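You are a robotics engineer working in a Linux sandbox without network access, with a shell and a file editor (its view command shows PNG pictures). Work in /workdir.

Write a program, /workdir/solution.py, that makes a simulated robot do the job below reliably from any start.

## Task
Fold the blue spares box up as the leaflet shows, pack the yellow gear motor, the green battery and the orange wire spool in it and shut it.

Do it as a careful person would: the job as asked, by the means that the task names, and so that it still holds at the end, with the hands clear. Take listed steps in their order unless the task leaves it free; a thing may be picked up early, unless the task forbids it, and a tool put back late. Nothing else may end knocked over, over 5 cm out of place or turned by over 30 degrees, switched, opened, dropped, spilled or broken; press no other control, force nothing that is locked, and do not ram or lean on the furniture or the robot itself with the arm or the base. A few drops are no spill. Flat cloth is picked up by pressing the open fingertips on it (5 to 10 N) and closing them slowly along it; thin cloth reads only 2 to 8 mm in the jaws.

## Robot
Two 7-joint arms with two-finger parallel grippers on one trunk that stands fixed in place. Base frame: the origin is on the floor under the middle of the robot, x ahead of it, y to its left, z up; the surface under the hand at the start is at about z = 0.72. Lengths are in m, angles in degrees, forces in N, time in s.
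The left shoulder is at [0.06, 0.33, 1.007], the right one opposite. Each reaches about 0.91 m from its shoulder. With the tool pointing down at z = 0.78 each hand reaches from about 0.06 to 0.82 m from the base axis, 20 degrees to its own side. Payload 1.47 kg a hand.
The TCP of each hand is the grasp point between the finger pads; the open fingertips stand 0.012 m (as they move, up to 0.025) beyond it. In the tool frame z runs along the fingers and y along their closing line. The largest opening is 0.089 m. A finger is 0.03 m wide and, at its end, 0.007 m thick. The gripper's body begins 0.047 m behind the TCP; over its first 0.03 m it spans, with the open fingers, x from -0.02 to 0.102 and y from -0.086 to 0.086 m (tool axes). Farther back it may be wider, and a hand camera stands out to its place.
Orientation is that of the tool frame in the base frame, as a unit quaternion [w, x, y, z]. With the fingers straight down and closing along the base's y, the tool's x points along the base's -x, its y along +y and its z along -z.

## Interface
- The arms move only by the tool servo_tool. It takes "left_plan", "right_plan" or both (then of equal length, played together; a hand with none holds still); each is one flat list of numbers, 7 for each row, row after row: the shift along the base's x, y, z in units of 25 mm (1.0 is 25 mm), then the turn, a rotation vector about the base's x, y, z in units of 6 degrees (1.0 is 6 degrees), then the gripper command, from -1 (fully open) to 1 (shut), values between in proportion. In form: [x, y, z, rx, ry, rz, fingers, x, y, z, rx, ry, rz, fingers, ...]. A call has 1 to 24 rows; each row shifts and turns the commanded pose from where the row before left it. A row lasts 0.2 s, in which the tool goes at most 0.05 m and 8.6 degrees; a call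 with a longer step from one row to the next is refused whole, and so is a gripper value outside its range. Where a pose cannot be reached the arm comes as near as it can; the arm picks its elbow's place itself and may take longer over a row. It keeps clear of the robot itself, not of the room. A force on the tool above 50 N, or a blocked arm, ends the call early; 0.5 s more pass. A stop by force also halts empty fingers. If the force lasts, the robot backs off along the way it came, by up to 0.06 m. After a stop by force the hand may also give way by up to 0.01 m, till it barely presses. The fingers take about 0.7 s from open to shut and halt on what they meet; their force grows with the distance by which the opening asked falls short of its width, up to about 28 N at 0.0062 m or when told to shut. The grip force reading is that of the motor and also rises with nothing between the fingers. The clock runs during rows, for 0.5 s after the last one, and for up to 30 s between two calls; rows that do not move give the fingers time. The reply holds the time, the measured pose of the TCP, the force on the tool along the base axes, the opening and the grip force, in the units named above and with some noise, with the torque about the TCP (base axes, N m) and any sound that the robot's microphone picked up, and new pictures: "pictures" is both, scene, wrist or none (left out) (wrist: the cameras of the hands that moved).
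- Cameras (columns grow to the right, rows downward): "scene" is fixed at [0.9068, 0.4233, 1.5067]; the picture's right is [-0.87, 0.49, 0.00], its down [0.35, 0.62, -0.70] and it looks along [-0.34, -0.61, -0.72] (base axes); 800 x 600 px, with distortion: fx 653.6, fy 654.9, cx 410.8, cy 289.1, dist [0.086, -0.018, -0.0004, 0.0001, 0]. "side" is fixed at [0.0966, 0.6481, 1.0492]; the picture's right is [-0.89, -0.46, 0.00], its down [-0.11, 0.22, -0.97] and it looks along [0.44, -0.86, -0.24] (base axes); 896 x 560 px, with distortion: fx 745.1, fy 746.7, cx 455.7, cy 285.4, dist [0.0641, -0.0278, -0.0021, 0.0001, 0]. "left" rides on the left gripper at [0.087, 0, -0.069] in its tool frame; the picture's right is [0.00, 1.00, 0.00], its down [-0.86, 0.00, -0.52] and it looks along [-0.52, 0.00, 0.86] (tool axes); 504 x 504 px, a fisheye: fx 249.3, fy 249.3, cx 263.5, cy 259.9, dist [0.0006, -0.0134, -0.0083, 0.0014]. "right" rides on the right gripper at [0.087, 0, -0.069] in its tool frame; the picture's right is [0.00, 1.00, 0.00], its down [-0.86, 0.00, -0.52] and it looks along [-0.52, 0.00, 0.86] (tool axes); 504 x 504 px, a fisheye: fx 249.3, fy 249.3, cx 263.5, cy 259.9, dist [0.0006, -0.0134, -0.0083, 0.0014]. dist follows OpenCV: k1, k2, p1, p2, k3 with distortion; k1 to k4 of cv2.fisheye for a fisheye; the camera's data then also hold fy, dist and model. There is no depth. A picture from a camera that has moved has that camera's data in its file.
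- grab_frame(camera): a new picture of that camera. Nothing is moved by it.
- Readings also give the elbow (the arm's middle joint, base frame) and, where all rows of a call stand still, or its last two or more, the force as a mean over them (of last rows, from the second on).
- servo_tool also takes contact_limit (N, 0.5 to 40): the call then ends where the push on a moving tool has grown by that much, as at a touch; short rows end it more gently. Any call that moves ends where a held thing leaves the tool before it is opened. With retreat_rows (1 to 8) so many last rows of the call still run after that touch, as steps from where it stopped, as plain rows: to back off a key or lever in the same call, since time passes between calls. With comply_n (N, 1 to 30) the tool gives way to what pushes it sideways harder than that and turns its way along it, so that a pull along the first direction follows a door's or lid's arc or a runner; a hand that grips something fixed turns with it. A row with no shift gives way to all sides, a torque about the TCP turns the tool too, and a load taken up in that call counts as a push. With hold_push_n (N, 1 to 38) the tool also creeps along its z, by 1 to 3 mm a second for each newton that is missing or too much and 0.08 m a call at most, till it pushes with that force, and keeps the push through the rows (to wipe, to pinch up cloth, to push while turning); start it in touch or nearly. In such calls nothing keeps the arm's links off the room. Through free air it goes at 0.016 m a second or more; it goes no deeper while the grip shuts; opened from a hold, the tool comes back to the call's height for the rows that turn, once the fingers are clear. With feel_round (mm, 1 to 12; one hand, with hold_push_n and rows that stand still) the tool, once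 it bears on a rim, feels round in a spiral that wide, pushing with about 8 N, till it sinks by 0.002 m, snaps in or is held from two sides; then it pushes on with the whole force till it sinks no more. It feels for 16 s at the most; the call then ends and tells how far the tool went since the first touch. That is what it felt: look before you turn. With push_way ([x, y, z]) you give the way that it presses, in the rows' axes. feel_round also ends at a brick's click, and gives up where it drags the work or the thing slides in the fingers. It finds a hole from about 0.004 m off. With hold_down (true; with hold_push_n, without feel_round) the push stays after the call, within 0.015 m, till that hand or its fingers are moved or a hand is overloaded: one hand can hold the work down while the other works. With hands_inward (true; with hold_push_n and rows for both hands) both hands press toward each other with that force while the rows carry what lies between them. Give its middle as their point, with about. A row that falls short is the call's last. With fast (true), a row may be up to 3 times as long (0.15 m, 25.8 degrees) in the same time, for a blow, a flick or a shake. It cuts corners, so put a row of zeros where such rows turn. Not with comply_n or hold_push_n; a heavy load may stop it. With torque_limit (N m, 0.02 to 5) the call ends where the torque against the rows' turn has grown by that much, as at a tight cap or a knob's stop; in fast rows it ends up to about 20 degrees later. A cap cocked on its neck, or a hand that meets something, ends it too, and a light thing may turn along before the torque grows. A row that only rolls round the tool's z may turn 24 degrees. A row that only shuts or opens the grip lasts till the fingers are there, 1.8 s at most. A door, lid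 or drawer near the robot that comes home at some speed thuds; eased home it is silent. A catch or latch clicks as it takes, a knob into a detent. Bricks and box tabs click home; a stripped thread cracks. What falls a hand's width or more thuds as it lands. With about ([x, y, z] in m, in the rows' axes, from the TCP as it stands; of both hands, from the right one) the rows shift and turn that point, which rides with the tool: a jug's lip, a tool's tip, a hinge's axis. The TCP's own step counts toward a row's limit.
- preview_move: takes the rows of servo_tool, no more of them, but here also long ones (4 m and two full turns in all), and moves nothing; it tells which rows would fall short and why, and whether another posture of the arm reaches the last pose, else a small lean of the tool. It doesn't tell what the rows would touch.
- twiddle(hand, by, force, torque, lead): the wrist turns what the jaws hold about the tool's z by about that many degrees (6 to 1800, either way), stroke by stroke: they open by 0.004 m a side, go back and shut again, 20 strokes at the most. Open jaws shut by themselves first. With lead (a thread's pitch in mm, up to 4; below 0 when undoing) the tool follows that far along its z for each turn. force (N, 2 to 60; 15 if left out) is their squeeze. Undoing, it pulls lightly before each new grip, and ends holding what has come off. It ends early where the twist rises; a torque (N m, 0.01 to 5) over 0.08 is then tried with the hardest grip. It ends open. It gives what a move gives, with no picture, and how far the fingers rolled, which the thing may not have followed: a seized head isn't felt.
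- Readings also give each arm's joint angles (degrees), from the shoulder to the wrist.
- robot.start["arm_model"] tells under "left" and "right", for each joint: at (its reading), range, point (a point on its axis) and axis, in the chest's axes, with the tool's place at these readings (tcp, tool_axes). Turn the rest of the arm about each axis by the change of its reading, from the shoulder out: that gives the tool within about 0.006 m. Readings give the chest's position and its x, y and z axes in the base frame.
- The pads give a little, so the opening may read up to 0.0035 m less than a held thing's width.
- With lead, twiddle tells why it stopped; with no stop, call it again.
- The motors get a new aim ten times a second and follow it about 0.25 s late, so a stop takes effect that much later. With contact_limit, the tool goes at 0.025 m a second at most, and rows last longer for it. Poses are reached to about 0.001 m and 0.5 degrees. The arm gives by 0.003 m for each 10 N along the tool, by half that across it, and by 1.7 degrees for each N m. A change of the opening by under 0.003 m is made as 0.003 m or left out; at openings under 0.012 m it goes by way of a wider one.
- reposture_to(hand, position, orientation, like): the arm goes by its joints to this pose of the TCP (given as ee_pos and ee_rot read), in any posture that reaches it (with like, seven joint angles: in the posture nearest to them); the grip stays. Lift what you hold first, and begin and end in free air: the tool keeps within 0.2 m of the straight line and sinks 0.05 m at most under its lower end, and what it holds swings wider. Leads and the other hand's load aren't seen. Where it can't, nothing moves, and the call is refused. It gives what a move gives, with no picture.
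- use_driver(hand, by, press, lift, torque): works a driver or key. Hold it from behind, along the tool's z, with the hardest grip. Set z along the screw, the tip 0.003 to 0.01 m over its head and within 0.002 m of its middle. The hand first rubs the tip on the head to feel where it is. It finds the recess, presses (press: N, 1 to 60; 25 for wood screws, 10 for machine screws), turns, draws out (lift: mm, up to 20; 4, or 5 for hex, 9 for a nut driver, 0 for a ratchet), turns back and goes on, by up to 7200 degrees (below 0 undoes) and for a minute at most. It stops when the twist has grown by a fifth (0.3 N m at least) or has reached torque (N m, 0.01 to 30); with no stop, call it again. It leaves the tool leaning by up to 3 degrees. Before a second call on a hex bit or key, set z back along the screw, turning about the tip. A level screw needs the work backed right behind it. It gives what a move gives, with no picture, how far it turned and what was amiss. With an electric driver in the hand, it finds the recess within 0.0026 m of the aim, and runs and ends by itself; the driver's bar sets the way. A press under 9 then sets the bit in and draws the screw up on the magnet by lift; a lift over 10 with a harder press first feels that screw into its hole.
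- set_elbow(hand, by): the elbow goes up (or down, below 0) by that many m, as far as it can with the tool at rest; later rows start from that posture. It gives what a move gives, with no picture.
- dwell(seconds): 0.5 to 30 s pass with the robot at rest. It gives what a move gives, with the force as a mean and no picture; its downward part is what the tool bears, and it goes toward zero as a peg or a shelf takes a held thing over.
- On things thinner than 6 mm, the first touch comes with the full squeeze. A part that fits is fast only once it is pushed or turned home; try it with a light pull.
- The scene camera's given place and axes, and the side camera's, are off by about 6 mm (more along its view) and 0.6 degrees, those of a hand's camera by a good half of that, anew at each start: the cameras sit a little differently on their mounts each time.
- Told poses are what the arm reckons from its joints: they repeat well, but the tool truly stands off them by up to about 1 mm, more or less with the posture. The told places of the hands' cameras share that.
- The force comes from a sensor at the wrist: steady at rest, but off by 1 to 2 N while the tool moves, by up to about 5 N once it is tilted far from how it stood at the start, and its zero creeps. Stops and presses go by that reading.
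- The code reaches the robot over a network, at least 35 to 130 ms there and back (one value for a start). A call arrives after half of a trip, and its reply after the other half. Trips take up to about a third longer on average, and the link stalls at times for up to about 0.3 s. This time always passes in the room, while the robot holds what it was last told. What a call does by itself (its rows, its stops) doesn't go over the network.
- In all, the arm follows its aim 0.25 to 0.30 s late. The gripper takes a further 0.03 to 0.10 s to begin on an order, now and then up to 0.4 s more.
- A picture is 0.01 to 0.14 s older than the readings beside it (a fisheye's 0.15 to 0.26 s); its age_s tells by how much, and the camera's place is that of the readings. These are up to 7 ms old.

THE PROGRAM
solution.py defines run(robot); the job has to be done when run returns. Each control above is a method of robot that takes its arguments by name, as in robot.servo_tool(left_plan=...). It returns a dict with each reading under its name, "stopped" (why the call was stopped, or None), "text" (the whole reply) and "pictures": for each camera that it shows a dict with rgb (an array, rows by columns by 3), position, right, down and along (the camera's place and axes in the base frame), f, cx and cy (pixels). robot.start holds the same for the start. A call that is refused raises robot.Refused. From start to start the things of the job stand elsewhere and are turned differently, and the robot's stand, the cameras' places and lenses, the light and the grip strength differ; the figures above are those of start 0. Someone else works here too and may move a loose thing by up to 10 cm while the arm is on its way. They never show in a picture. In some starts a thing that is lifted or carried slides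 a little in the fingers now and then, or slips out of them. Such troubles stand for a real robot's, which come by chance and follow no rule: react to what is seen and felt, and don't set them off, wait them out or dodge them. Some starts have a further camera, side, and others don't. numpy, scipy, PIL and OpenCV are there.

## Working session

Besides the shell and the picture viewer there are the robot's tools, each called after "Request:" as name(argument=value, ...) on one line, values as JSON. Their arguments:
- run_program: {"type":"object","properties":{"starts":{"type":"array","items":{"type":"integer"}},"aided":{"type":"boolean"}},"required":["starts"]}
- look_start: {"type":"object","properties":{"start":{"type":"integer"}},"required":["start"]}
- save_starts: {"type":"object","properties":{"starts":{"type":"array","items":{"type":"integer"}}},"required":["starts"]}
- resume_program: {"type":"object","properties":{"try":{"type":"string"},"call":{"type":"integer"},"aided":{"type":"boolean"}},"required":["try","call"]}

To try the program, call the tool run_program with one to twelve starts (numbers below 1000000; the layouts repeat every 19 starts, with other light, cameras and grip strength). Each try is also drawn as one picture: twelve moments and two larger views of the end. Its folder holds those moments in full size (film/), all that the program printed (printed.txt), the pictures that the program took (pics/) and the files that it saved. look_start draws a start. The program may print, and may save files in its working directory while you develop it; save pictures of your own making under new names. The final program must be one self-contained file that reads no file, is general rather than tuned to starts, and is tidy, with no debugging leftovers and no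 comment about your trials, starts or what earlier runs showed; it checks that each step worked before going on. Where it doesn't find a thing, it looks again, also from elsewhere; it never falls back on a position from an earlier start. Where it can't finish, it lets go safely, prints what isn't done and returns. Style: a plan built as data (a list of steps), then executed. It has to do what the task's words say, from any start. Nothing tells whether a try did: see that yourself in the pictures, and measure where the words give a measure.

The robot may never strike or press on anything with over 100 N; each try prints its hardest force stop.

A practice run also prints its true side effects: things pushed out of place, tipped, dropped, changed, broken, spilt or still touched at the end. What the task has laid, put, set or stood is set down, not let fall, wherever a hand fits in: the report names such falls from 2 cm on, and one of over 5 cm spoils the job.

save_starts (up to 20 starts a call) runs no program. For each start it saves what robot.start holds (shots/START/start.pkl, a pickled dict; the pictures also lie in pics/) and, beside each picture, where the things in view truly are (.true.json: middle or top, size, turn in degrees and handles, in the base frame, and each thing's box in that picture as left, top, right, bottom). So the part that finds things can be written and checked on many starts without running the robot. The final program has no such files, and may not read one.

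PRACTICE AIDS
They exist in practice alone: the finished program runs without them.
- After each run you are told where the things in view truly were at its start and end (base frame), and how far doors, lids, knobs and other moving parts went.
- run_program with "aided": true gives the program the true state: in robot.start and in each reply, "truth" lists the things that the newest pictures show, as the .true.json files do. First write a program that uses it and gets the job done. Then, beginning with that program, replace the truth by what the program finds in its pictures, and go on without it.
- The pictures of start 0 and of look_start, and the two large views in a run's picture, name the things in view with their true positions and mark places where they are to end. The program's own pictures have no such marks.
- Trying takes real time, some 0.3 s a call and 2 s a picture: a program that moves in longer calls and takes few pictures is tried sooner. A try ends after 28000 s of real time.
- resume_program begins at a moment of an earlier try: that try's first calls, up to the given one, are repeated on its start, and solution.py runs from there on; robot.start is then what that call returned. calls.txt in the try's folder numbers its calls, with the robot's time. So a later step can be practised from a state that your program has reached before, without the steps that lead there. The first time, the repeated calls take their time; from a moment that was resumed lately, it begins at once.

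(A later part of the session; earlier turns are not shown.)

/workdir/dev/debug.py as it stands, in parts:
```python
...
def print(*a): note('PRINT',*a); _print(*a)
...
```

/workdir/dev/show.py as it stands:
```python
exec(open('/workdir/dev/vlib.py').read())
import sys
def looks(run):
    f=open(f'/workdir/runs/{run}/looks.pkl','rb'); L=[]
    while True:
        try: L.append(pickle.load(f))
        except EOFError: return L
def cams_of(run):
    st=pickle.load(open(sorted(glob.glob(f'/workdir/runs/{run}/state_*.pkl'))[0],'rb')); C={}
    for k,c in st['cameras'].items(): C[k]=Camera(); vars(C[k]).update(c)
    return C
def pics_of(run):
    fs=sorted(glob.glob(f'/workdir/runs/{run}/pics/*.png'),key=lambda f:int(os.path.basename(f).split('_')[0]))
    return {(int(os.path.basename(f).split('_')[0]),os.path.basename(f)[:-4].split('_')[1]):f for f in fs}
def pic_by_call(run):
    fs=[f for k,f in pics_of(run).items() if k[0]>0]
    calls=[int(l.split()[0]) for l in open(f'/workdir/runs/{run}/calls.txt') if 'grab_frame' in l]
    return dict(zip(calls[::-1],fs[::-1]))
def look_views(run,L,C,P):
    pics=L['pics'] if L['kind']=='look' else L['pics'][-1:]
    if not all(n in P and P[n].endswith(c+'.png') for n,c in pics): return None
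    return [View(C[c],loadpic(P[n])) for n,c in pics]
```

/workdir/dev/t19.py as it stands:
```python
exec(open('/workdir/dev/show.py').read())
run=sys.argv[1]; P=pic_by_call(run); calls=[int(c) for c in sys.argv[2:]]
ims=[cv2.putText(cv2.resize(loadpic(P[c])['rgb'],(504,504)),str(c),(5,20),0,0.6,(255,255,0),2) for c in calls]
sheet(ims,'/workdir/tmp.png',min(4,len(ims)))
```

```bash
cd /workdir && for s in 1 6 7 13 14 16; do echo == $s; grep -A14 "STEP fold the back wall" runs/055_start$s/log.txt | awk '/STEP lay/{exit} {print}' | grep -v over| sed 's/\] \[.*FW/ FW/' | cut -c1-150; done; t(){ echo == $1; m=$(grep -A8 "STEP fold the back" runs/055_start$1/log.txt | grep -m1 crew | awk '{print $1}'); awk -v a=$m '$1>=a+6 && $1<=a+24' runs/055_start$1/trace.txt | awk '$1>0' | cut -c1-100 | sed 's/c+\[[^]]*\]//; s/ g0.0//'; }; t 1; t 6; t 13; t 9
```

```text
== 1
 436   775 STEP fold the back wall up
 436   775   slide ((0, 'right', 0), 8, array([366.7, 169.6, 720.2, -55.3]), array([1. , 0.8, 0.2, 0.6, 0.7, 0.2, 1. , 1. , 1. , 0.2])) 4.7s
 452   807   look [366.8 169.3 720.2 -55.5] err[-0.3 -1.6  0.2 -0.3 FW 92/89 WT 85/82 IW 95/97
 462   823   crew left   merit [1.] [ 0.4 -0.3 -0.9]  hold F [ 1.4  0.3 22.8]
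 495   884   look [366.2 169.9 720.2 -55.6] err[-0.8 -1.4  0.2 -0.2 FW 92/89 WT 85/82 IW 95/97 BW -2/1? lid 2/-1?
 495   884 PRINT fold the back wall up: the back wall stands at -2 degrees
 505   902   crew left   merit [1.] [ 0.4 -0.3 -0.9]  hold F [-0.4 -0.9 24. ]
 538   962   look [366.4 170.3 720.2 -55.5] err[-0.2 -1.5  0.2 -0.1 FW 92/89 WT 85/82 IW 95/97 BW -4/0? lid 12/5?
 538   962 PRINT fold the back wall up: the back wall stands at -4 degrees
 547   975   look [366.3 170.3 720.2 -55.6] err[-0.3 -1.6  0.2 -0.1 FW 92/89 WT 85/82 IW 95/97 BW -4/0? lid 12/5?
 547   975 PRINT fold the back wall up: the box is not where it was
 547   975   slide None 4.3s
== 6
 387   653 STEP fold the back wall up
 397   673   crew left   merit [0.8] [ 0.5 -0.  -0.9]  hold F [ 0.1  0.6 24.9]
 422   710   look [495.4   5.1 720.1   1.6] err[ 1.  -1.8  0.1  0.2 FW 93/89 WT 84/81 IW 95/98 BW -0/0? lid -0/-0
 422   710 PRINT fold the back wall up: the fingers slipped off the edge of the flap
 432   728   crew left flip  merit [0.8] [ 0.5 -0.  -0.9]  hold F [ 0.6  0.4 24.3]
 465   788   look [495.9   2.  720.1   1.5] err[ 0.4 -4.2  0.1  0.1 FW 93/89 WT 84/81 IW 95/98 BW 44/44? lid 11/12
== 7
 420   746 STEP fold the back wall up
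 420   746   slide ((0, 'left', 0), 6, array([554.5, -27.3, 720. ,  12.2]), array([ 0.9,  1. , -0. ,  0.9,  0.9,  1. ,  1. ,  1. ,  1. ,  0.5])) 3.1s
 436   779   look [555.3 -26.9 720.   12.5] err[ 0.8 -1.6  0.   0.3 FW 93/89 WT 84/82 IW 95/97
 446   796   crew left   merit [0.9] [ 0.4  0.4 -0.9]  hold F [ 0.4 -0.3 23.8]
 478   858   look [557.3 -28.4 720.   12.2] err[ 0.9 -2.7  0.   0.1 FW 93/89 WT 84/82 IW 95/96 BW 41/44? lid 15/12
== 13
 350   597 STEP fold the back wall up
 350   597   slide ((0, 'left', 0), 2, array([588. , 114. , 719.9,  31.6]), array([0.6, 0.8, 0.8, 0.6, 0.6, 0.9, 1. , 1. , 1. , 0.9])) 3.3s
 366   630   look [588.5 113.8 719.9  31.9] err[-0.7 -2.2 -0.1  0.  FW 93/89 WT 85/84 IW 95/95
 376   645   crew left   merit [0.6] [ 0.5  0.  -0.9]  hold F [ 0.3  0.8 23.7]
 403   686   look [589.6 113.2 719.9  31.8] err[-0.9 -2.8 -0.1 -0.1 FW 93/89 WT 85/84 IW 95/95 BW -1/1? lid 0/-1
 403   686 PRINT fold the back wall up: the fingers slipped off the edge of the flap
 413   704   crew left flip  merit [0.6] [ 0.5 -0.  -0.9]  hold F [ 0.2  1.4 24.3]
 446   762   look [592.  112.8 719.9  31.9] err[-0.2 -3.8 -0.1 -0.1 FW 93/89 WT 85/84 IW 95/95 BW 39/45? lid 18/12
== 14
 404   703 STEP fold the back wall up
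 414   723   crew left   merit [0.5] [ 0.4  0.4 -0.9]  hold F [ 0.4  0.8 24.8]
 441   761   look [440.2 136.8 720.2   1.5] err[ 1.5 -2.3  0.2  0.1 FW 92/89 WT 85/82 IW 95/97 BW 2/1? lid -3/-1
 441   761 PRINT fold the back wall up: the fingers slipped off the edge of the flap
 451   779   crew left flip  merit [0.5] [ 0.4  0.4 -0.9]  hold F [ 0.1 -0.  25. ]
 484   838   look [440.7 139.4 720.2   1.7] err[1.  0.  0.2 0.6 FW 92/89 WT 85/82 IW 95/97 BW 53/44? lid -4/12
== 16
 359   634 STEP fold the back wall up
 369   654   crew left   merit [0.6] [ 0.5 -0.  -0.9]  hold F [-0.1  1.5 24.7]
 397   698   look [543.1 136.3 720.2  22.3] err[-0.3 -1.6  0.2  0.1 FW 93/89 WT 85/82 IW 95/97 BW -2/0? lid 2/-1
 397   698 PRINT fold the back wall up: the fingers slipped off the edge of the flap
 407   717   crew left flip  merit [0.6] [ 0.5 -0.  -0.9]  hold F [ 0.3  1.1 24.4]
 440   777   look [545.5 135.5 720.2  22. ] err[-0.1 -1.   0.2  0.1 FW 93/89 WT 85/82 IW 95/97 BW -1/0? lid 6/6
 440   777 PRINT fold the back wall up: the back wall stands at -1 degrees
 440   777   slide ((1, 'left', 1), 24, array([ 425.5,  295.5,  720.2, -158. ]), array([0.9, 0.8, 0.8, 1. , 1. , 0.9, 0.7, 0.4, 0.5, 0.5])) 3.8s
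 457   813   look [ 425.5  297.6  720.2 -158.5] err[-1.  -1.6  0.2 -0.5 FW 93/89 WT 85/82 IW 95/97 BW -0/-0? lid 6/6
 467   829   crew right flip  merit [0.9] [ 0.4 -0.4 -0.9]  hold F [ 1.3 -1.1 24.8]
 501   894   look [ 426.3  296.8  720.2 -158.7] err[-1.2  0.4  0.2 -0.5 FW 93/89 WT 85/82 IW 95/97 BW 43/45? lid 12/11
== 1
468 833.5 l 6 c-[196.5  -0.1  -0.2]  F[-0.1 -0.   0.2] STOP
469 835.0 l 4 c-[191.2  -0.2  -0. ]  F[0.3 0.1 0.6] 
470 836.4 l 4 c-[189.2   0.2   0.9]  F[3.  0.5 0.1] 
471 837.8 l 4 c-[189.1   0.2   1.3]  F[ 7.2 -0.   0.2] 
472 839.1 l 3 c-[188.8   0.3   1.8]  F[8.6 0.1 0.1] 
473 840.5 l 4 c-[188.6   0.4   4.5]  F[ 9.  -0.1  0.1] 
474 842.0 l 4 c-[188.3   0.3   7.2]  F[9.1 0.  0.4] 
475 843.4 l 4 c-[187.3   0.5  19.8]  F[ 6.  -0.4  0.5] 
476 844.9 l 4 c-[185.5   0.5  31.4]  F[4.4 0.5 0.3] 
477 846.3 l 4 c-[183.1   0.3  43.5]  F[3.8 0.7 0.4] 
478 847.8 l 4 c-[179.5   0.2  56. ]  F[3.6 0.7 0.7] 
479 849.2 l 4 c-[175.3   0.2  67.5]  F[3.4 0.8 0.5] 
480 850.6 l 4 c-[170.   -0.1  79.3]  F[3.1 0.1 0.7] 
481 852.7 l 7 c-[148.1  -0.8  63.5]  F[ 0.2 -0.   0.4] 
482 858.1 l 24 c-[47.3 -1.2 94.7]  F[ 0.  -0.1  0.3] 
483 862.4 l 18 c-[ 0.1 -0.8 37.1]  F[ 0.  -0.1  0.1] 
485 869.2 l 8 c-[34.1 -0.2 90.3]  F[ 0.1 -0.1  0.2] 
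486 872.9 l 15 c-[559.7 301.2 801.4]  F[0.3 0.1 0.4] 
== 6
403 683.7 l 6 c-[195.9   1.    0.2]  F[-0.1 -0.1  0.1] STOP
404 685.1 l 4 c-[191.3  -0.9  -0.1]  F[-0.1 -0.   0.4] 
405 686.5 l 4 c-[189.4  -0.3  -0.3]  F[2.5 0.4 0.3] 
406 687.9 l 4 c-[189.3  -0.4  -0.4]  F[9.1 2.3 3.6] 
407 689.3 l 4 c-[189.   -0.6   1.4]  F[8.8 0.7 0.4] 
408 690.7 l 4 c-[188.7  -0.4   4.6]  F[ 7.6 -0.   0.2] 
409 692.1 l 4 c-[188.   -0.6  17.8]  F[4.9 0.3 0. ] 
410 693.5 l 4 c-[186.2  -0.7  31. ]  F[ 4.1 -0.1  0.4] 
411 694.9 l 4 c-[183.9  -0.7  42.8]  F[ 4.  -0.   0.5] 
412 696.3 l 4 c-[180.2  -0.6  55.3]  F[3.1 0.2 0.5] 
413 697.7 l 4 c-[175.1  -0.9  66.9]  F[ 0.2 -0.1  0. ] 
414 699.5 l 6 c-[487.8 241.8 921. ]  F[ 0.2 -0.1  0.2] 
415 700.5 r 2 c-[495.4  23.5 737.4]  F[-1.  -0.8  7.6] 
416 702.8 r 8 c-[493.9  23.5 923.4]  F[ 0.2  0.2 -0.2] 
== 13
382 656.3 l 6 c-[196.2   0.4   0. ]  F[ 0.3  0.  -0.3] STOP
383 657.6 l 4 c-[191.2  -0.1  -0. ]  F[ 0.8 -0.2  1. ] 
384 659.0 l 4 c-[189.3   0.5   0. ]  F[3.8 0.9 0.8] 
385 660.4 l 4 c-[189.2   0.5   0. ]  F[9.4 1.1 2.5] 
386 661.8 l 4 c-[189.1   0.6   1.1]  F[ 8.6  0.1 -0.2] 
387 663.2 l 4 c-[188.7   0.4   4.1]  F[8.6 0.  0. ] 
388 664.6 l 4 c-[188.1   0.2  17.6]  F[5.4 0.6 0.1] 
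389 666.0 l 4 c-[186.2   0.3  30.5]  F[4.6 0.7 0.2] 
390 667.4 l 4 c-[183.6   0.3  42.8]  F[3.2 0.7 0.1] 
391 668.8 l 4 c-[180.3  -0.2  55.2]  F[2.5 0.5 0.1] 
392 670.2 l 4 c-[175.5  -0.2  67.8]  F[ 3.8 -0.1  0.7] 
393 671.6 l 4 c-[169.2  -0.6  79. ]  F[ 0.1  0.1 -0.2] 
394 674.1 l 6 c-[467.3 309.9 919.1]  F[-0.1 -0.1 -0.3] 
395 675.1 r 2 c-[580.2 129.5 737.1]  F[-2.7 -3.4 12.7] 
396 677.3 r 8 c-[578.8 129.3 919.7]  F[ 0.1 -0.1 -0.1] 
398 682.3 r 2 c-[578.7 129.3 928.5]  F[0.2 0.  0.2] 
== 9
382 680.6 l 6 c-[196.4   0.2  -0.1]  F[ 0.2 -0.1 -0.1] STOP
383 682.1 l 4 c-[190.8  -0.1   0.1]  F[0.1 0.3 0.3] 
384 683.6 l 4 c-[189.6  -0.4  -0. ]  F[3.9 1.3 2.4] 
385 685.0 l 4 c-[189.5  -0.4   0. ]  F[ 9.2 -0.   0.2] 
386 686.5 l 4 c-[189.4  -0.6   2.7]  F[ 9.3 -0.1 -0.1] 
387 687.9 l 4 c-[189.2  -0.5   5.5]  F[ 9.4 -0.4  0. ] 
388 689.4 l 4 c-[188.2  -0.5  18.4]  F[ 6.2 -0.   0.2] 
389 691.0 l 4 c-[186.6  -0.2  30.9]  F[ 3.2  0.2 -0.1] 
390 692.4 l 4 c-[184.   -0.2  43.6]  F[ 3.1 -0.6  0.4] 
391 693.8 l 4 c-[180.4  -0.2  55.4]  F[4.  0.1 0.5] 
392 695.3 l 4 c-[176.3  -0.2  67. ]  F[3.3 0.5 0.5] 
393 696.7 l 4 c-[170.8  -0.4  79. ]  F[ 2.9 -0.5  0.4] 
394 698.8 l 7 c-[147.7  -0.2  64.1]  F[ 0.1  0.8 -0.5] 
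395 704.2 l 24 c-[48.2 -0.3 94.8]  F[ 1.   0.5 -0.2] 
396 708.6 l 18 c-[ 3.2 -0.1 42.9]  F[2.1 1.6 3. ] STOP
398 716.0 l 7 c-[34.   0.1 89.2]  F[0.1 0.8 0. ] 
399 719.8 l 15 c-[446.8 310.  800.9]  F[-0.5 -0.6  0.1] 
400 721.6 l 6 c-[446.5 309.7 930.7]  F[-0.4 -0.5  0.1] 
```

```bash
cd /workdir && sed -n 22,30p runs/055_start3/log.txt | cut -c1-250; awk '$1>=119 && $1<=150' runs/055_start3/trace.txt | cut -c1-100|tail -14; echo; for s in 9 14; do echo == $s shut; m=$(grep "STEP shut" runs/055_start$s/log.txt | awk '{print $1}'); awk -v a=$m '$1>=a' runs/055_start$s/trace.txt | sed 's/ g0.0//' | cut -c1-95 | head -56; done
```

```text
 126   188   crew left flip mirror merit [0.2] [ 0.   0.5 -0.9]  hold F [ 0.4 -0.8 29.9]
 148   223    !! stopped in row 3 (left hand): the force on the tool passed its limit at 52 N (the readings are from after the stop) (hand on the other arm);
 157   235   look [451.6   1.7 720.1 -54.3] err[ 0.4 -2.9  0.1  0.2] [654   4] LS 82/82 LFE -10/-10? LBE -11/-10
 157   235 PRINT fold the left side: the left arm was stopped: stopped in row 3 (left hand): the force on the tool passed its limit at 52 N (the readings are from after the stop) (hand on the other arm); the commanded pose is now the measured one
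 157   235 PRINT Stopped because the left arm was stopped: stopped in row 3 (left hand): the force on the tool passed its limit at 52 N (the readings are from after the stop) (hand on the other arm); the commanded pose is now the measured one. Not do
 157   235 END real 437
137 204.8 l 4 c-[38.3 -0.3  2.4] c+[68.3 -0.4  3.4] F[10.4 -0.5  3.3] g0.0 
138 206.3 l 5 c-[35.6 -0.4  6.7] c+[65.6 -0.6  7.6] F[10.1  0.9  3.6] g0.0 
139 207.9 l 5 c-[32.  -0.3 11.9] c+[62.  -0.4 12.8] F[7.8 0.3 3.1] g0.0 
140 209.6 l 5 c-[27.4 -0.2 16.1] c+[57.4 -0.4 16.9] F[6.7 0.4 2.2] g0.0 
141 211.2 l 5 c-[21.7 -0.3 20.3] c+[51.7 -0.5 21.1] F[ 5.1 -0.2  1.4] g0.0 
142 212.8 l 5 c-[15.8 -0.4 23.2] c+[45.8 -0.5 24. ] F[ 3.5 -0.2  0.7] g0.0 
143 216.2 l 14 c-[-19.4   1.6  23. ] c+[10.6  1.6 21.1] F[26.6 -1.2 13.1] g0.0 
144 217.6 l 4 c-[-19.4   2.5  22.3] c+[10.5  2.5 20. ] F[29.8 -0.3 18. ] g0.0 
145 219.0 l 4 c-[-18.4   1.9  21.4] c+[11.5  1.9 19. ] F[30.1 -0.8 25.9] g0.0 
146 220.4 l 4 c-[-19.1   2.   19.8] c+[10.8  2.  17.2] F[30.  -0.9 31.3] g0.0 
147 221.8 l 4 c-[-19.7   2.2  18.3] c+[10.2  2.2 15.5] F[30.7 -1.2 35.9] g0.0 
148 223.1 l 3 c-[-22.2   4.   21.4] c+[ 7.6  4.1 18.1] F[2.4 0.6 4.6] g0.0 STOP
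149 224.7 l 5 c-[397.6  77.8 824.7] c+[415.2  53.6 827.5] F[ 0.2  0.3 -0.2] g0.0 
150 225.8 r 2 c-[492.4  -0.2 751.7] c+[470.8 -14.2 736.3] F[-0.2 -0.1  0.1] g0.0 

== 9 shut
743 1331.4 l 2 c-[-119.9  -21.9  205.4] c+[-145.9  -21.9  190.5] F[ 0.3 -0.1  0.1] 
745 1333.5 l 6 c-[-118.4  -21.5   63.1] c+[-144.4  -21.5   48.2] F[-0.1 -0.1  0.3] 
746 1334.5 l 2 c-[-118.7  -22.    55.8] c+[-144.7  -22.    40.9] F[-0.1 -0.  -0. ] 
747 1336.5 l 9 c-[-118.6  -21.7   46.8] c+[-144.6  -21.8   31.9] F[-0.7  0.1  0.5] STOP
748 1337.5 l 2 c-[-118.3  -21.7   46.6] c+[-144.2  -21.6   31.3] F[-1.9 -4.1 12.9] 
750 1341.2 r 2 c-[171.9  22.1 206.7] c+[196.5  22.1 189.4] F[ 0.1 -1.1  0.8] 
751 1343.0 r 6 c-[172.5  22.2  65.1] c+[197.1  22.2  48. ] F[-0.2  0.2 -0. ] 
752 1345.1 r 7 c-[172.5  21.7  32.2] c+[197.1  21.8  15.1] F[-0.3  0.4 -0.1] 
753 1350.4 r 23 c-[  1.6  21.5 106.4] c+[26.3 21.5 89.3] F[0.4 0.  0.1] 
754 1353.8 r 14 c-[-35.4  21.8  95. ] c+[-8.2 21.9 82.2] F[1.7 0.4 0.2] 
755 1356.9 r 12 c-[-57.6  21.3  67.9] c+[-28.8  21.5  59.5] F[ 1.4 -0.1  1.5] 
756 1358.3 l 4 c-[-141.8  -22.5   57.9] c+[-171.6  -22.5   54.6] F[-0.2  0.1 -0.1] 
757 1362.0 l 15 c-[-113.3  -22.8   46. ] c+[-143.1  -22.9   42.8] F[-3.4  0.6  0. ] 
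758 1364.0 r 7 c-[-60.5  23.9  61.1] c+[-31.3  23.8  54.1] F[3.5 0.7 5.4] 
759 1365.3 r 3 c-[-60.5  24.   61. ] c+[-31.4  24.   54. ] F[ 4.4 -1.   8.2] 
760 1366.5 r 3 c-[-60.7  24.2  60.9] c+[-31.6  24.2  53.8] F[ 6.1 -2.3 11.2] 
761 1367.5 l 2 c-[-124.4  -23.2   48.6] c+[-154.2  -23.2   45.3] F[-0.1  0.2 -0.1] 
762 1368.8 r 3 c-[-63.3  25.5  60.8] c+[-34.2  25.6  53.5] F[ 3.9 -1.8 13.5] 
763 1370.0 r 3 c-[-63.5  25.7  60.7] c+[-34.4  25.8  53.4] F[ 6.  -4.2 17.8] 
764 1375.5 r 24 c-[518.1  49.9 799.1] c+[527.2  26.9 782. ] F[-0.   0.2 -0.1] 
765 1377.9 r 9 c-[546.7 -21.4 751.7] c+[555.8 -44.4 734.6] F[-0.2  0.2  0.2] 
766 1380.0 r 7 c-[546.2 -21.1 927.1] c+[555.2 -44.1 910. ] F[-0.   0.   0.2] 
767 1381.6 l 5 c-[383.1 273.7 782.6] c+[373.7 297.9 767.5] F[-0.1  0.1  0. ] 
768 1383.5 l 6 c-[382.9 274.  925.8] c+[373.5 298.2 910.8] F[-0.1  0.2  0. ] 
776 1398.2 l 2 c-[-120.   -22.3  201.3] c+[-146.   -22.2  186.3] F[-0.2  0.1  0.2] 
778 1400.3 l 6 c-[-118.8  -22.1   63.4] c+[-144.8  -22.    48.4] F[0.2 0.  0.1] 
779 1401.3 l 2 c-[-118.6  -22.4   55.7] c+[-144.6  -22.6   40.8] F[ 0.1 -0.  -0.2] 
780 1403.2 l 9 c-[-118.4  -21.7   47. ] c+[-144.4  -21.8   32.1] F[-0.   0.  -0.1] STOP
781 1404.2 l 2 c-[-118.3  -22.1   46.7] c+[-144.2  -22.4   31.4] F[-1.5  3.9 11.4] 
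783 1407.4 r 2 c-[172.3  21.9 202.6] c+[196.9  21.9 185.5] F[-0.3 -0.4  0. ] 
784 1409.3 r 6 c-[172.8  22.5  64.4] c+[197.4  22.5  47.2] F[ 0.2 -0.1  0.2] 
785 1411.3 r 7 c-[173.4  22.   31.8] c+[197.9  22.   14.6] F[-0.   1.  -0.2] 
786 1416.6 r 23 c-[  1.3  21.6 106.2] c+[25.9 21.5 89. ] F[ 0.3  0.1 -0. ] 
787 1420.0 r 14 c-[-35.9  21.9  94.1] c+[-8.8 21.8 81.2] F[ 0.3 -0.4  0.4] 
788 1423.1 r 12 c-[-57.8  21.9  67.4] c+[-29.   21.8  58.8] F[ 0.1 -0.4  0.8] 
789 1424.5 l 4 c-[-142.1  -22.7   57.8] c+[-171.9  -22.6   54.7] F[ 0.1 -0.4 -0.1] 
790 1428.2 l 15 c-[-114.1  -22.3   45.6] c+[-143.9  -22.2   42.5] F[-3.4 -1.1  0. ] 
791 1430.2 r 7 c-[-61.2  21.1  58.4] c+[-32.1  20.9  51.3] F[ 1.7 -0.8  2.3] 
792 1431.5 r 3 c-[-61.7  21.1  57.7] c+[-32.5  20.9  50.7] F[2.6 1.7 5.2] 
793 1432.7 r 3 c-[-62.8  21.1  54.9] c+[-33.6  21.   47.9] F[1.6 0.2 3.7] 
794 1433.8 l 2 c-[-124.6  -21.8   48.7] c+[-154.4  -21.7   45.6] F[ 0.1 -0.3 -0.2] 
795 1435.0 r 3 c-[-62.8  20.9  52.5] c+[-33.7  20.7  45.5] F[ 1.2 -1.   3.4] 
796 1436.2 r 3 c-[-63.7  20.9  48. ] c+[-34.5  20.7  41. ] F[ 1.5 -0.3  3.6] 
797 1437.5 r 3 c-[-63.8  20.8  47.8] c+[-34.7  20.7  40.8] F[2.1 0.1 6.1] 
798 1438.7 r 3 c-[-65.   20.8  47.9] c+[-35.8  20.5  40.9] F[ 2.5  3.3 11.3] 
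799 1440.0 r 3 c-[-65.8  20.4  47.9] c+[-36.7  20.2  40.9] F[ 2.9  5.  15.5] 
800 1441.2 r 3 c-[-66.1  20.   47.8] c+[-36.9  19.7  40.8] F[ 3.9  6.2 19.8] 
802 1450.5 r 10 c-[422.2 184.1 775.3] c+[434.8 157.8 768.3] F[ 0.5  0.1 -0.6] 
803 1452.3 r 6 c-[421.6 184.4 917. ] c+[434.2 158.1 910. ] F[ 0.2  0.1 -0.8] 
804 1454.0 l 5 c-[420.4 290.8 781.6] c+[409.2 314.3 766.7] F[0.3 0.  0. ] 
805 1455.8 l 6 c-[420.8 290.9 921.9] c+[409.6 314.4 907.1] F[-0.   0.1  0. ] 
== 14 shut
857 1508.8 l 2 c-[-119.5  -21.5  195.9] c+[-145.4  -21.6  180.9] F[ 0.2  0.4 -0.1] 
859 1510.8 l 6 c-[-119.3  -22.7   62.6] c+[-145.2  -22.7   47.6] F[-0.1 -0.1  0.3] 
860 1511.7 l 2 c-[-119.4  -22.3   55.2] c+[-145.4  -22.3   40.2] F[-0.  -0.1  0.3] 
861 1513.6 l 9 c-[-119.4  -22.1   46.8] c+[-145.4  -22.1   31.8] F[-0.3 -0.1  0.7] STOP
862 1514.6 l 2 c-[-119.5  -22.3   46.4] c+[-145.3  -22.5   31.3] F[-1.3  3.8 11.8] 
864 1518.5 r 2 c-[172.5  22.3 196.5] c+[197.1  22.4 179.2] F[ 0.1  1.1 -0.2] 
865 1520.3 r 6 c-[172.4  21.5  65.8] c+[197.   21.6  48.6] F[0.1 0.  0.3] 
866 1522.3 r 7 c-[172.3  21.9  32.2] c+[196.9  22.   15.1] F[-0.2  0.1 -0.2] 
867 1527.5 r 23 c-[  1.5  21.8 107. ] c+[26.1 21.8 89.9] F[ 0.8 -0.3 -0.4] 
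868 1530.9 r 14 c-[-35.3  21.8  95.3] c+[-8.2 21.8 82.4] F[ 1.2 -0.4  1.7] 
869 1533.9 r 12 c-[-57.6  21.8  68.4] c+[-28.8  21.7  59.8] F[ 1.1 -0.1  1.7] 
870 1535.3 l 4 c-[-141.2  -22.6   57.7] c+[-171.   -22.6   54.7] F[ 0.2  0.1 -0.2] 
871 1538.9 l 15 c-[-113.2  -22.1   46.1] c+[-143.   -22.1   43.1] F[-3.1 -0.5  0.1] 
872 1540.9 r 7 c-[-60.6  21.2  58.7] c+[-31.5  21.3  51.5] F[ 2.2 -0.3  4. ] 
873 1542.0 r 3 c-[-60.8  21.   57.8] c+[-31.6  21.1  50.8] F[2.9 0.3 5.6] 
874 1543.2 r 3 c-[-61.2  20.9  57.1] c+[-32.   21.1  50.2] F[4.8 1.1 8.2] 
875 1544.4 l 2 c-[-123.8  -22.    48.5] c+[-153.7  -22.    45.4] F[ 0.2 -0.   0.1] 
876 1545.6 r 3 c-[-62.   21.   51.5] c+[-32.8  21.1  44.5] F[ 0.6 -2.1  3.9] 
877 1546.8 r 3 c-[-62.4  21.   48.5] c+[-33.3  21.1  41.5] F[ 1.  -1.   3.9] 
878 1548.0 r 3 c-[-62.6  20.9  48.4] c+[-33.5  21.   41.4] F[ 2.6 -0.5  7.9] 
879 1549.1 r 3 c-[-64.4  20.   48.5] c+[-35.2  20.1  41.4] F[ 3.2  1.1 11.8] 
880 1550.3 r 3 c-[-64.7  19.9  48.4] c+[-35.5  20.   41.4] F[ 5.7  1.8 16.6] 
882 1559.5 r 10 c-[380.  176.5 778.5] c+[381.5 147.3 771.5] F[ 1.   0.3 -0.1] 
883 1561.3 r 6 c-[379.7 176.3 912.2] c+[381.2 147.1 905.2] F[0.9 0.  0.2] 
884 1562.9 l 5 c-[419.4 275.5 782.6] c+[418.1 301.5 767.8] F[0.  0.  0.3] 
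885 1564.7 l 6 c-[418.  275.7 915.4] c+[416.7 301.7 900.6] F[-0.1  0.  -0.1] 
```

```bash
cd /workdir && python3 - <<'E'
import cv2,glob
ims=[cv2.resize(cv2.imread(f),(640,480)) for f in sorted(glob.glob('runs/055_start3/film/*.png'))]
import numpy as np
print(sorted(glob.glob('runs/055_start3/film/*.png')))
cv2.imwrite('tmp.png',np.vstack([np.hstack([ims[0],ims[4],ims[5]]),np.hstack([ims[7],ims[9],ims[10]])]))
E
```

```text
['runs/055_start3/film/00_0s.png', 'runs/055_start3/film/01_13s.png', 'runs/055_start3/film/02_33s.png', 'runs/055_start3/film/03_53s.png', 'runs/055_start3/film/04_74s.png', 'runs/055_start3/film/05_91s.png', 'runs/055_start3/film/06_119s.png', 'runs/055_start3/film/07_136s.png', 'runs/055_start3/film/08_158s.png', 'runs/055_start3/film/09_181s.png', 'runs/055_start3/film/10_213s.png', 'runs/055_start3/film/11_235s.png']
```

View /workdir/tmp.png

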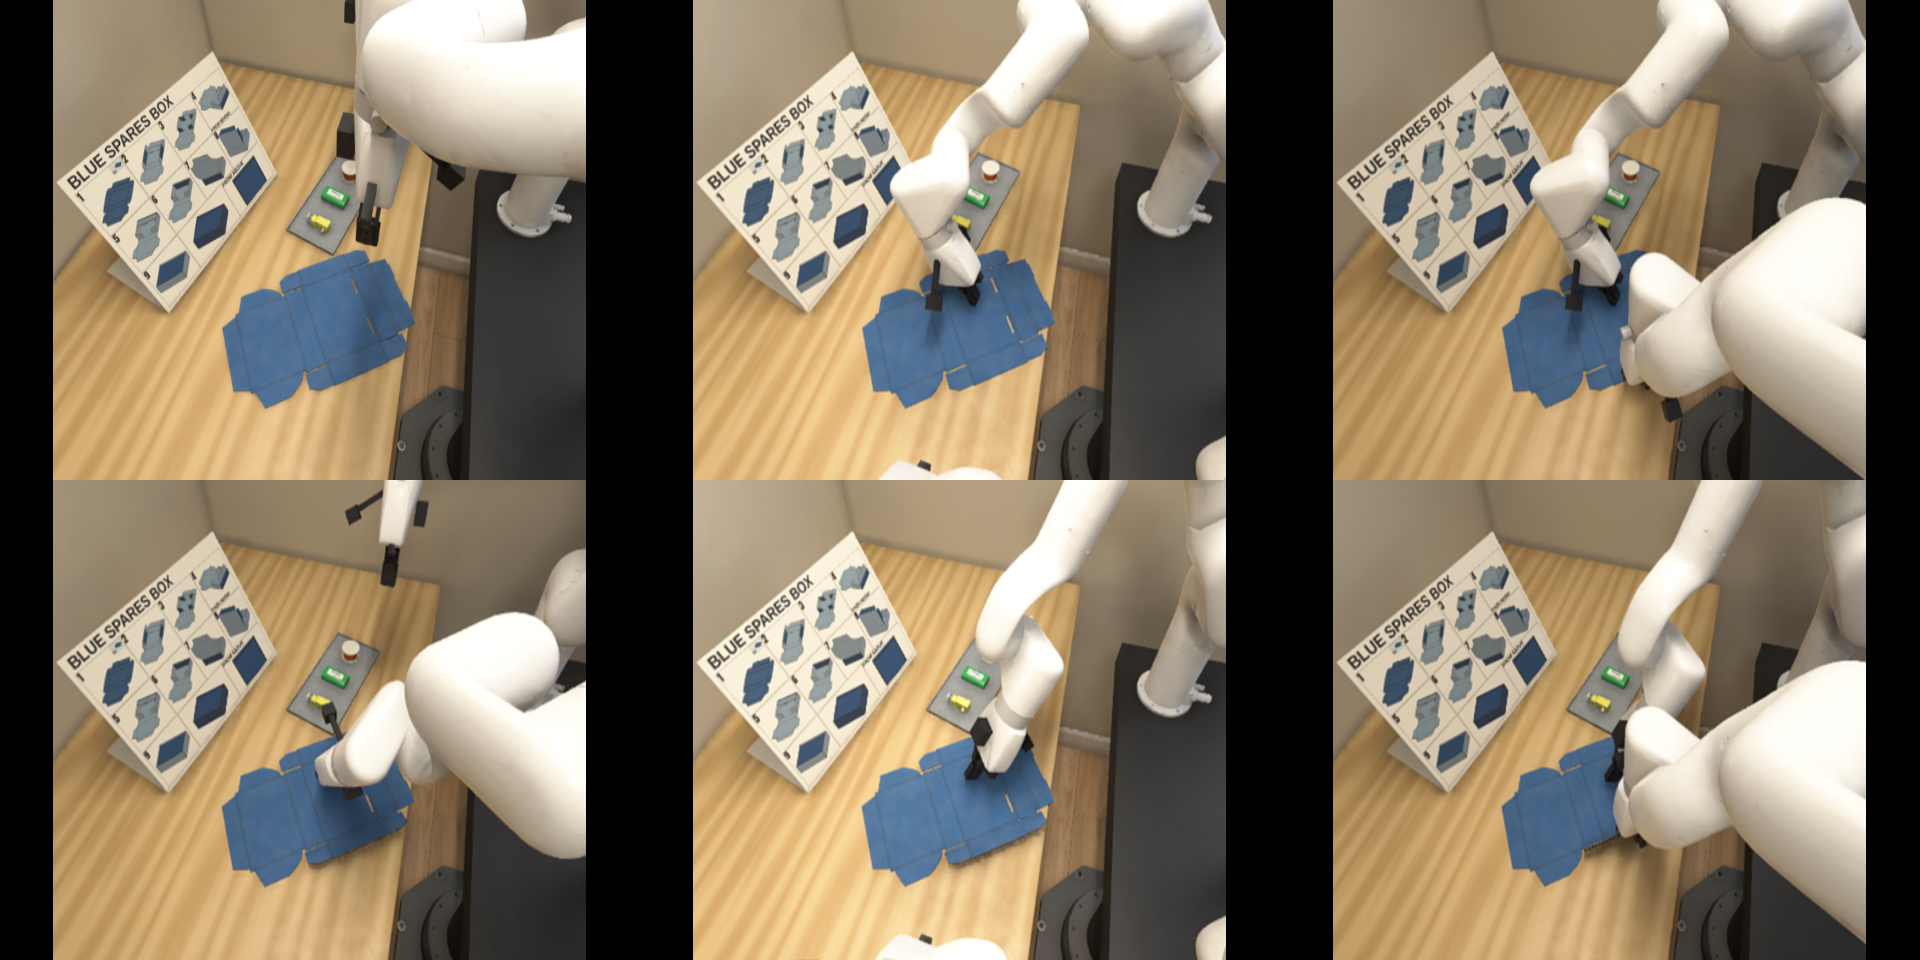

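```bash
cd /workdir && grep -A16 "STEP fold the tuck" runs/055_start13/log.txt | sed 's/\] \[.*IW/ IW/' | cut -c1-200; awk '$1>=634' runs/055_start13/trace.txt | grep -B6 -A1 "STOP" | tail -1 >/dev/null; echo; grep -A16 "STEP pack the yellow" runs/055_start14/log.txt | sed 's/\] \[.*IW/ IW/' | cut -c1-170; for s in 6 7 9 13 14 16; do grep -h " look .*tuck" runs/055_start$s/log.txt | head -1 | sed 's/.*BW/BW/'; done; grep -B3 -A3 "PRINT.*wing" runs/055_start6/log.txt | sed 's/\] \[.*IW/ IW/' | cut -c1-170
```

```text
 548   949 STEP fold the tuck
 551   953   over right [112   2] [41 57  2 54 30 65 -1]
 558   964   crew left   merit [0.5] [ 0.5  0.  -0.9]  hold F [ 0.1 -0.4 32.3]
 588  1017   look [592.2 118.7 719.9  31.7] err[-0.6  0.9 -0.1  0.3 IW 95/95 BW 10/11? lid 6/5 RW 94/94 LW 93/92 tuck 78/66
 588  1017 PRINT fold the tuck: the tuck stands at 78 degrees
 588  1017   slide ((0, 'left', 0), 4, array([592.2,  78.7, 719.9,   1.7]), array([0.8, 1. , 1. , 1. , 1. , 1. ])) 2.7s
 592  1027   over left [128   6] [ 17  35  -2  83   1  60 136]
 604  1045   look [592.4  78.  719.9   1.3] err[ 0.8  0.4 -0.1 -0.3 IW 95/95 BW 8/11? lid 9/5 RW 94/94? LW 93/92 tuck 78/66
 607  1049   over right [114   9] [39 52  1 63 29 47 22]
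 614  1061    !! stopped in row 4 (right hand): the arm was blocked (hand on something outside); the commanded pose is now the measured one
 621  1067   look [592.7  78.2 719.9   1.2] err[ 0.3  0.4 -0.1 -0.1 IW 95/95 BW 7/11? lid 11/5 RW 94/94? LW 93/92 tuck 79/66
 621  1067 PRINT fold the tuck: the right arm was stopped: stopped in row 4 (right hand): the arm was blocked (hand on something outside); the commanded pose is now the measured one
 621  1067   slide None 2.5s
 624  1075   over right [114   7] [39 52  1 63 30 48 21]
 631  1086    !! stopped in row 4 (right hand): the arm was blocked (hand on something outside); the commanded pose is now the measured one
 638  1092   look [593.1  78.5 719.9   1.3] err[ 0.5  0.3 -0.1 -0.2 IW 95/95 BW 8/11? lid 10/5 RW 94/94? LW 93/92 tuck 80/66
 638  1092 PRINT fold the tuck: the right arm was stopped: stopped in row 4 (right hand): the arm was blocked (hand on something outside); the commanded pose is now the measured one

 688  1196 STEP pack the yellow gear motor
 688  1196   crew right   merit [1.] None  hold F 
 692  1203   part yellow [545.6 -76.4 -58. ] (array([545., -76., 735.]), -58.0) 
 695  1209   part yellow [545.6 -76.4 -55.5] (array([545., -76., 735.]), -58.0) 
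 697  1212   part yellow [545.1 -76.4 -57. ] (array([545., -76., 735.]), -58.0) 
 703  1227   over right [171   1] [  40   35   16   73   -9   72 -124]
 719  1264   look [ 402.   174.7  720.2 -177.1] err[-1.2  1.5  0.2  0.1 IW 95/97 BW 50/40? lid -6/8 RW 94/94 LW 94/94 tuck 68/60
 722  1268   part yellow None (array([545., -77., 735.]), -58.0) 
 725  1274   part yellow None (array([545., -77., 735.]), -58.0) 
 725  1274 PRINT pack the yellow gear motor: the part does not come to rest where it should
 725  1274   crew right flip  merit [1.] None  hold F 
 729  1283   part yellow [545.6 -77.9 -58. ] (array([545., -77., 735.]), -58.0) 
 732  1288   part yellow [546.1 -77.4 -60. ] (array([545., -77., 735.]), -58.0) 
 734  1291   part yellow [546.1 -76.9 -59. ] (array([545., -77., 735.]), -58.0) 
 740  1306   over right [97 29] [43 35 13 73 -8 71 53]
 750  1321   look [ 402.5  174.8  720.2 -177.1] err[-1.6  1.5  0.2  0.1 IW 95/97 BW 52/40? lid -9/8 RW 94/94 LW 94/94 tuck 68/60
 753  1325   part yellow [451.  174.3   3.5] (array([450., 176., 734.]), 4.0) 
BW 12/11? lid 4/6 RW 95/94 LW 92/92 tuck 69/63
BW 11/11? lid 5/5 RW 92/92 LW 93/92 tuck 67/63
BW 7/10? lid 11/6 RW 92/92 LW 92/94? tuck 65/56
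BW 10/11? lid 6/5 RW 94/94 LW 93/92 tuck 78/66
BW 10/10? lid 6/6 RW 94/94 LW 94/94? tuck 68/61
BW 11/10? lid 5/5 RW 92/93 LW 92/92? tuck 74/64
 492   845   over right [154   3] [ 56  31   1 100 -42  38  -3]
 499   856   crew left   merit [1.] [ 0.5  0.  -0.9]  hold F [ 1.   0.7 29.8]
 523   888   look [496.6   4.3 720.1   1.4] err[ 0.7 -2.6  0.1  0.  IW 95/98 BW 7/9? lid 7/5 RW 6/7?
 523   888 PRINT fold the right wing: the fingers slipped off the edge of the flap
 526   892   over right [155   5] [ 56  31   1 100 -42  38  -2]
 533   903   crew left   merit [1.] [ 0.5 -0.  -0.9]  hold F [ 0.2 -1.  30.3]
 563   953   look [496.7   5.  720.1   1.4] err[ 0.6 -2.1  0.1  0.1 IW 95/98 BW 8/10? lid 7/5 RW 95/94
```

```bash
cd /workdir && t(){ echo == $1; awk -v a=$2 -v b=$3 '$1>=a && $1<=b' runs/055_start$1/trace.txt | cut -c1-100 ; }; t 14 698 710; t 14 739 743; t 13 606 615; t 13 574 580; python3 dev/t19.py 055_start14 703 740 753 855
```

```text
== 14
698 1215.0 r 2 c-[552.5 -89.3 759.7] c+[536.3 -64.  759.7] F[ 0.1 -0.3  0.1] g76.4 
699 1217.4 r 9 c-[552.9 -88.9 724.6] c+[536.6 -63.7 724.6] F[ 0.2 -0.1  0.6] g76.4 
700 1219.2 r 5 c-[552.8 -88.9 724.8] c+[536.5 -63.7 724.8] F[-0.  -0.1  0.7] g61.6 
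701 1223.0 r 16 c-[553.2 -89.  915.1] c+[536.9 -63.8 915.1] F[ 0.  -0.2 -0.4] g61.6 
702 1226.6 r 15 c-[469.3 169.7 915. ] c+[439.3 169.2 915.2] F[-0.2 -0.  -0. ] g61.6 
704 1228.8 r 7 c-[469.3 169.2 778.4] c+[439.3 168.6 778.4] F[-0.1 -0.1 -0.1] g61.6 
705 1231.7 r 22 c-[469.4 169.7 749.1] c+[439.4 169.1 749.1] F[-0.3 -0.2  0.9] g61.6 STOP
707 1236.7 r 14 c-[469.1 168.8 915.2] c+[439.1 168.2 915.2] F[ 0.   0.2 -0.3] g61.6 
708 1240.3 r 15 c-[553.9 -89.9 915.5] c+[537.5 -64.8 915.5] F[-0.2 -0.1  0. ] g61.6 
709 1245.7 r 24 c-[553.8 -90.3 843.2] c+[537.4 -65.2 843.2] F[ 0.2 -0.2 -0.1] g61.6 
710 1251.1 r 24 c-[553.6 -90.  771.7] c+[537.2 -64.9 771.7] F[-0.1 -0.1  0.1] g61.6 
== 14
739 1305.5 r 15 c-[434.7 174.9 910.8] c+[464.6 176.6 911. ] F[ 0.3  0.1 -0.2] g61.6 
741 1307.7 r 7 c-[435.  174.8 776. ] c+[464.9 176.5 776.2] F[ 0.  -0.2 -0.3] g61.6 
742 1312.4 r 22 c-[435.2 175.1 722.9] c+[465.2 176.8 723.1] F[ 0.  -0.2  0. ] g61.6 STOP
743 1313.8 r 3 c-[435.3 175.1 722.9] c+[465.2 176.8 723.1] F[ 0.1 -0.1  0.2] g69.2 
== 13
606 1048.9 r 2 c-[-68.3  15.5 120.5] c+[-68.4 -14.5 120.5] F[ 0.1 -0.2  0.2] g0.0 
608 1050.6 r 3 c-[-69.   15.9  55.1] c+[-68.8 -14.1  55.2] F[-0.2 -0.1  0. ] g0.0 
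609 1053.0 r 9 c-[-68.2  16.   11.7] c+[-68.  -14.   11.8] F[-0.1 -0.1  0.1] g0.0 
610 1054.8 r 7 c-[-67.9  15.9   4.9] c+[-67.7 -14.1   5. ] F[-0.1 -0.   0.9] g0.0 STOP
611 1056.2 r 4 c-[-67.4  15.    3.7] c+[-67.2 -15.    3.8] F[-2.9  3.5  8.7] g0.0 
612 1057.5 r 4 c-[-67.4  15.    2.8] c+[-67.1 -15.    3.1] F[-6.   6.8 21.6] g0.0 
613 1058.9 r 4 c-[-67.5  14.9   2.7] c+[-67.2 -15.1   3.3] F[-3.5  4.4 29.9] g0.0 
614 1060.8 r 4 c-[-67.5  14.8   4.3] c+[-67.4 -15.2   5. ] F[ 1.6 -0.5 31.5] g0.0 STOP
615 1061.8 r 2 c-[573.4 224.3 738.9] c+[603.4 225.2 739. ] F[ 0.1 -0.   0. ] g0.0 
== 13
574 990.2 l 4 c-[24.5 -0.4 24. ] c+[54.5 -0.3 25. ] F[11.8  1.1  6.6] g0.0 
575 992.6 l 9 c-[-0.3  0.6 23.8] c+[29.7  0.8 24.8] F[ 4.3 -0.8 -1.2] g0.0 
576 993.8 l 3 c-[-3.8  0.9 22.8] c+[26.1  1.1 23.8] F[ 4.2 -0.1 -0.4] g0.0 
578 1004.0 l 10 c-[21.3  0.3 17.5] c+[51.3  0.3 18.3] F[ 0.  -0.1 -0.2] g0.0 
579 1005.5 l 5 c-[469.7 317.1 833.6] c+[454.  342.7 834.4] F[ 0.3 -0.1 -0.2] g0.0 
580 1006.5 r 2 c-[504.7 234.1 722.9] c+[530.2 249.9 723.2] F[-7.2 -9.2 21.3] g0.0 
```

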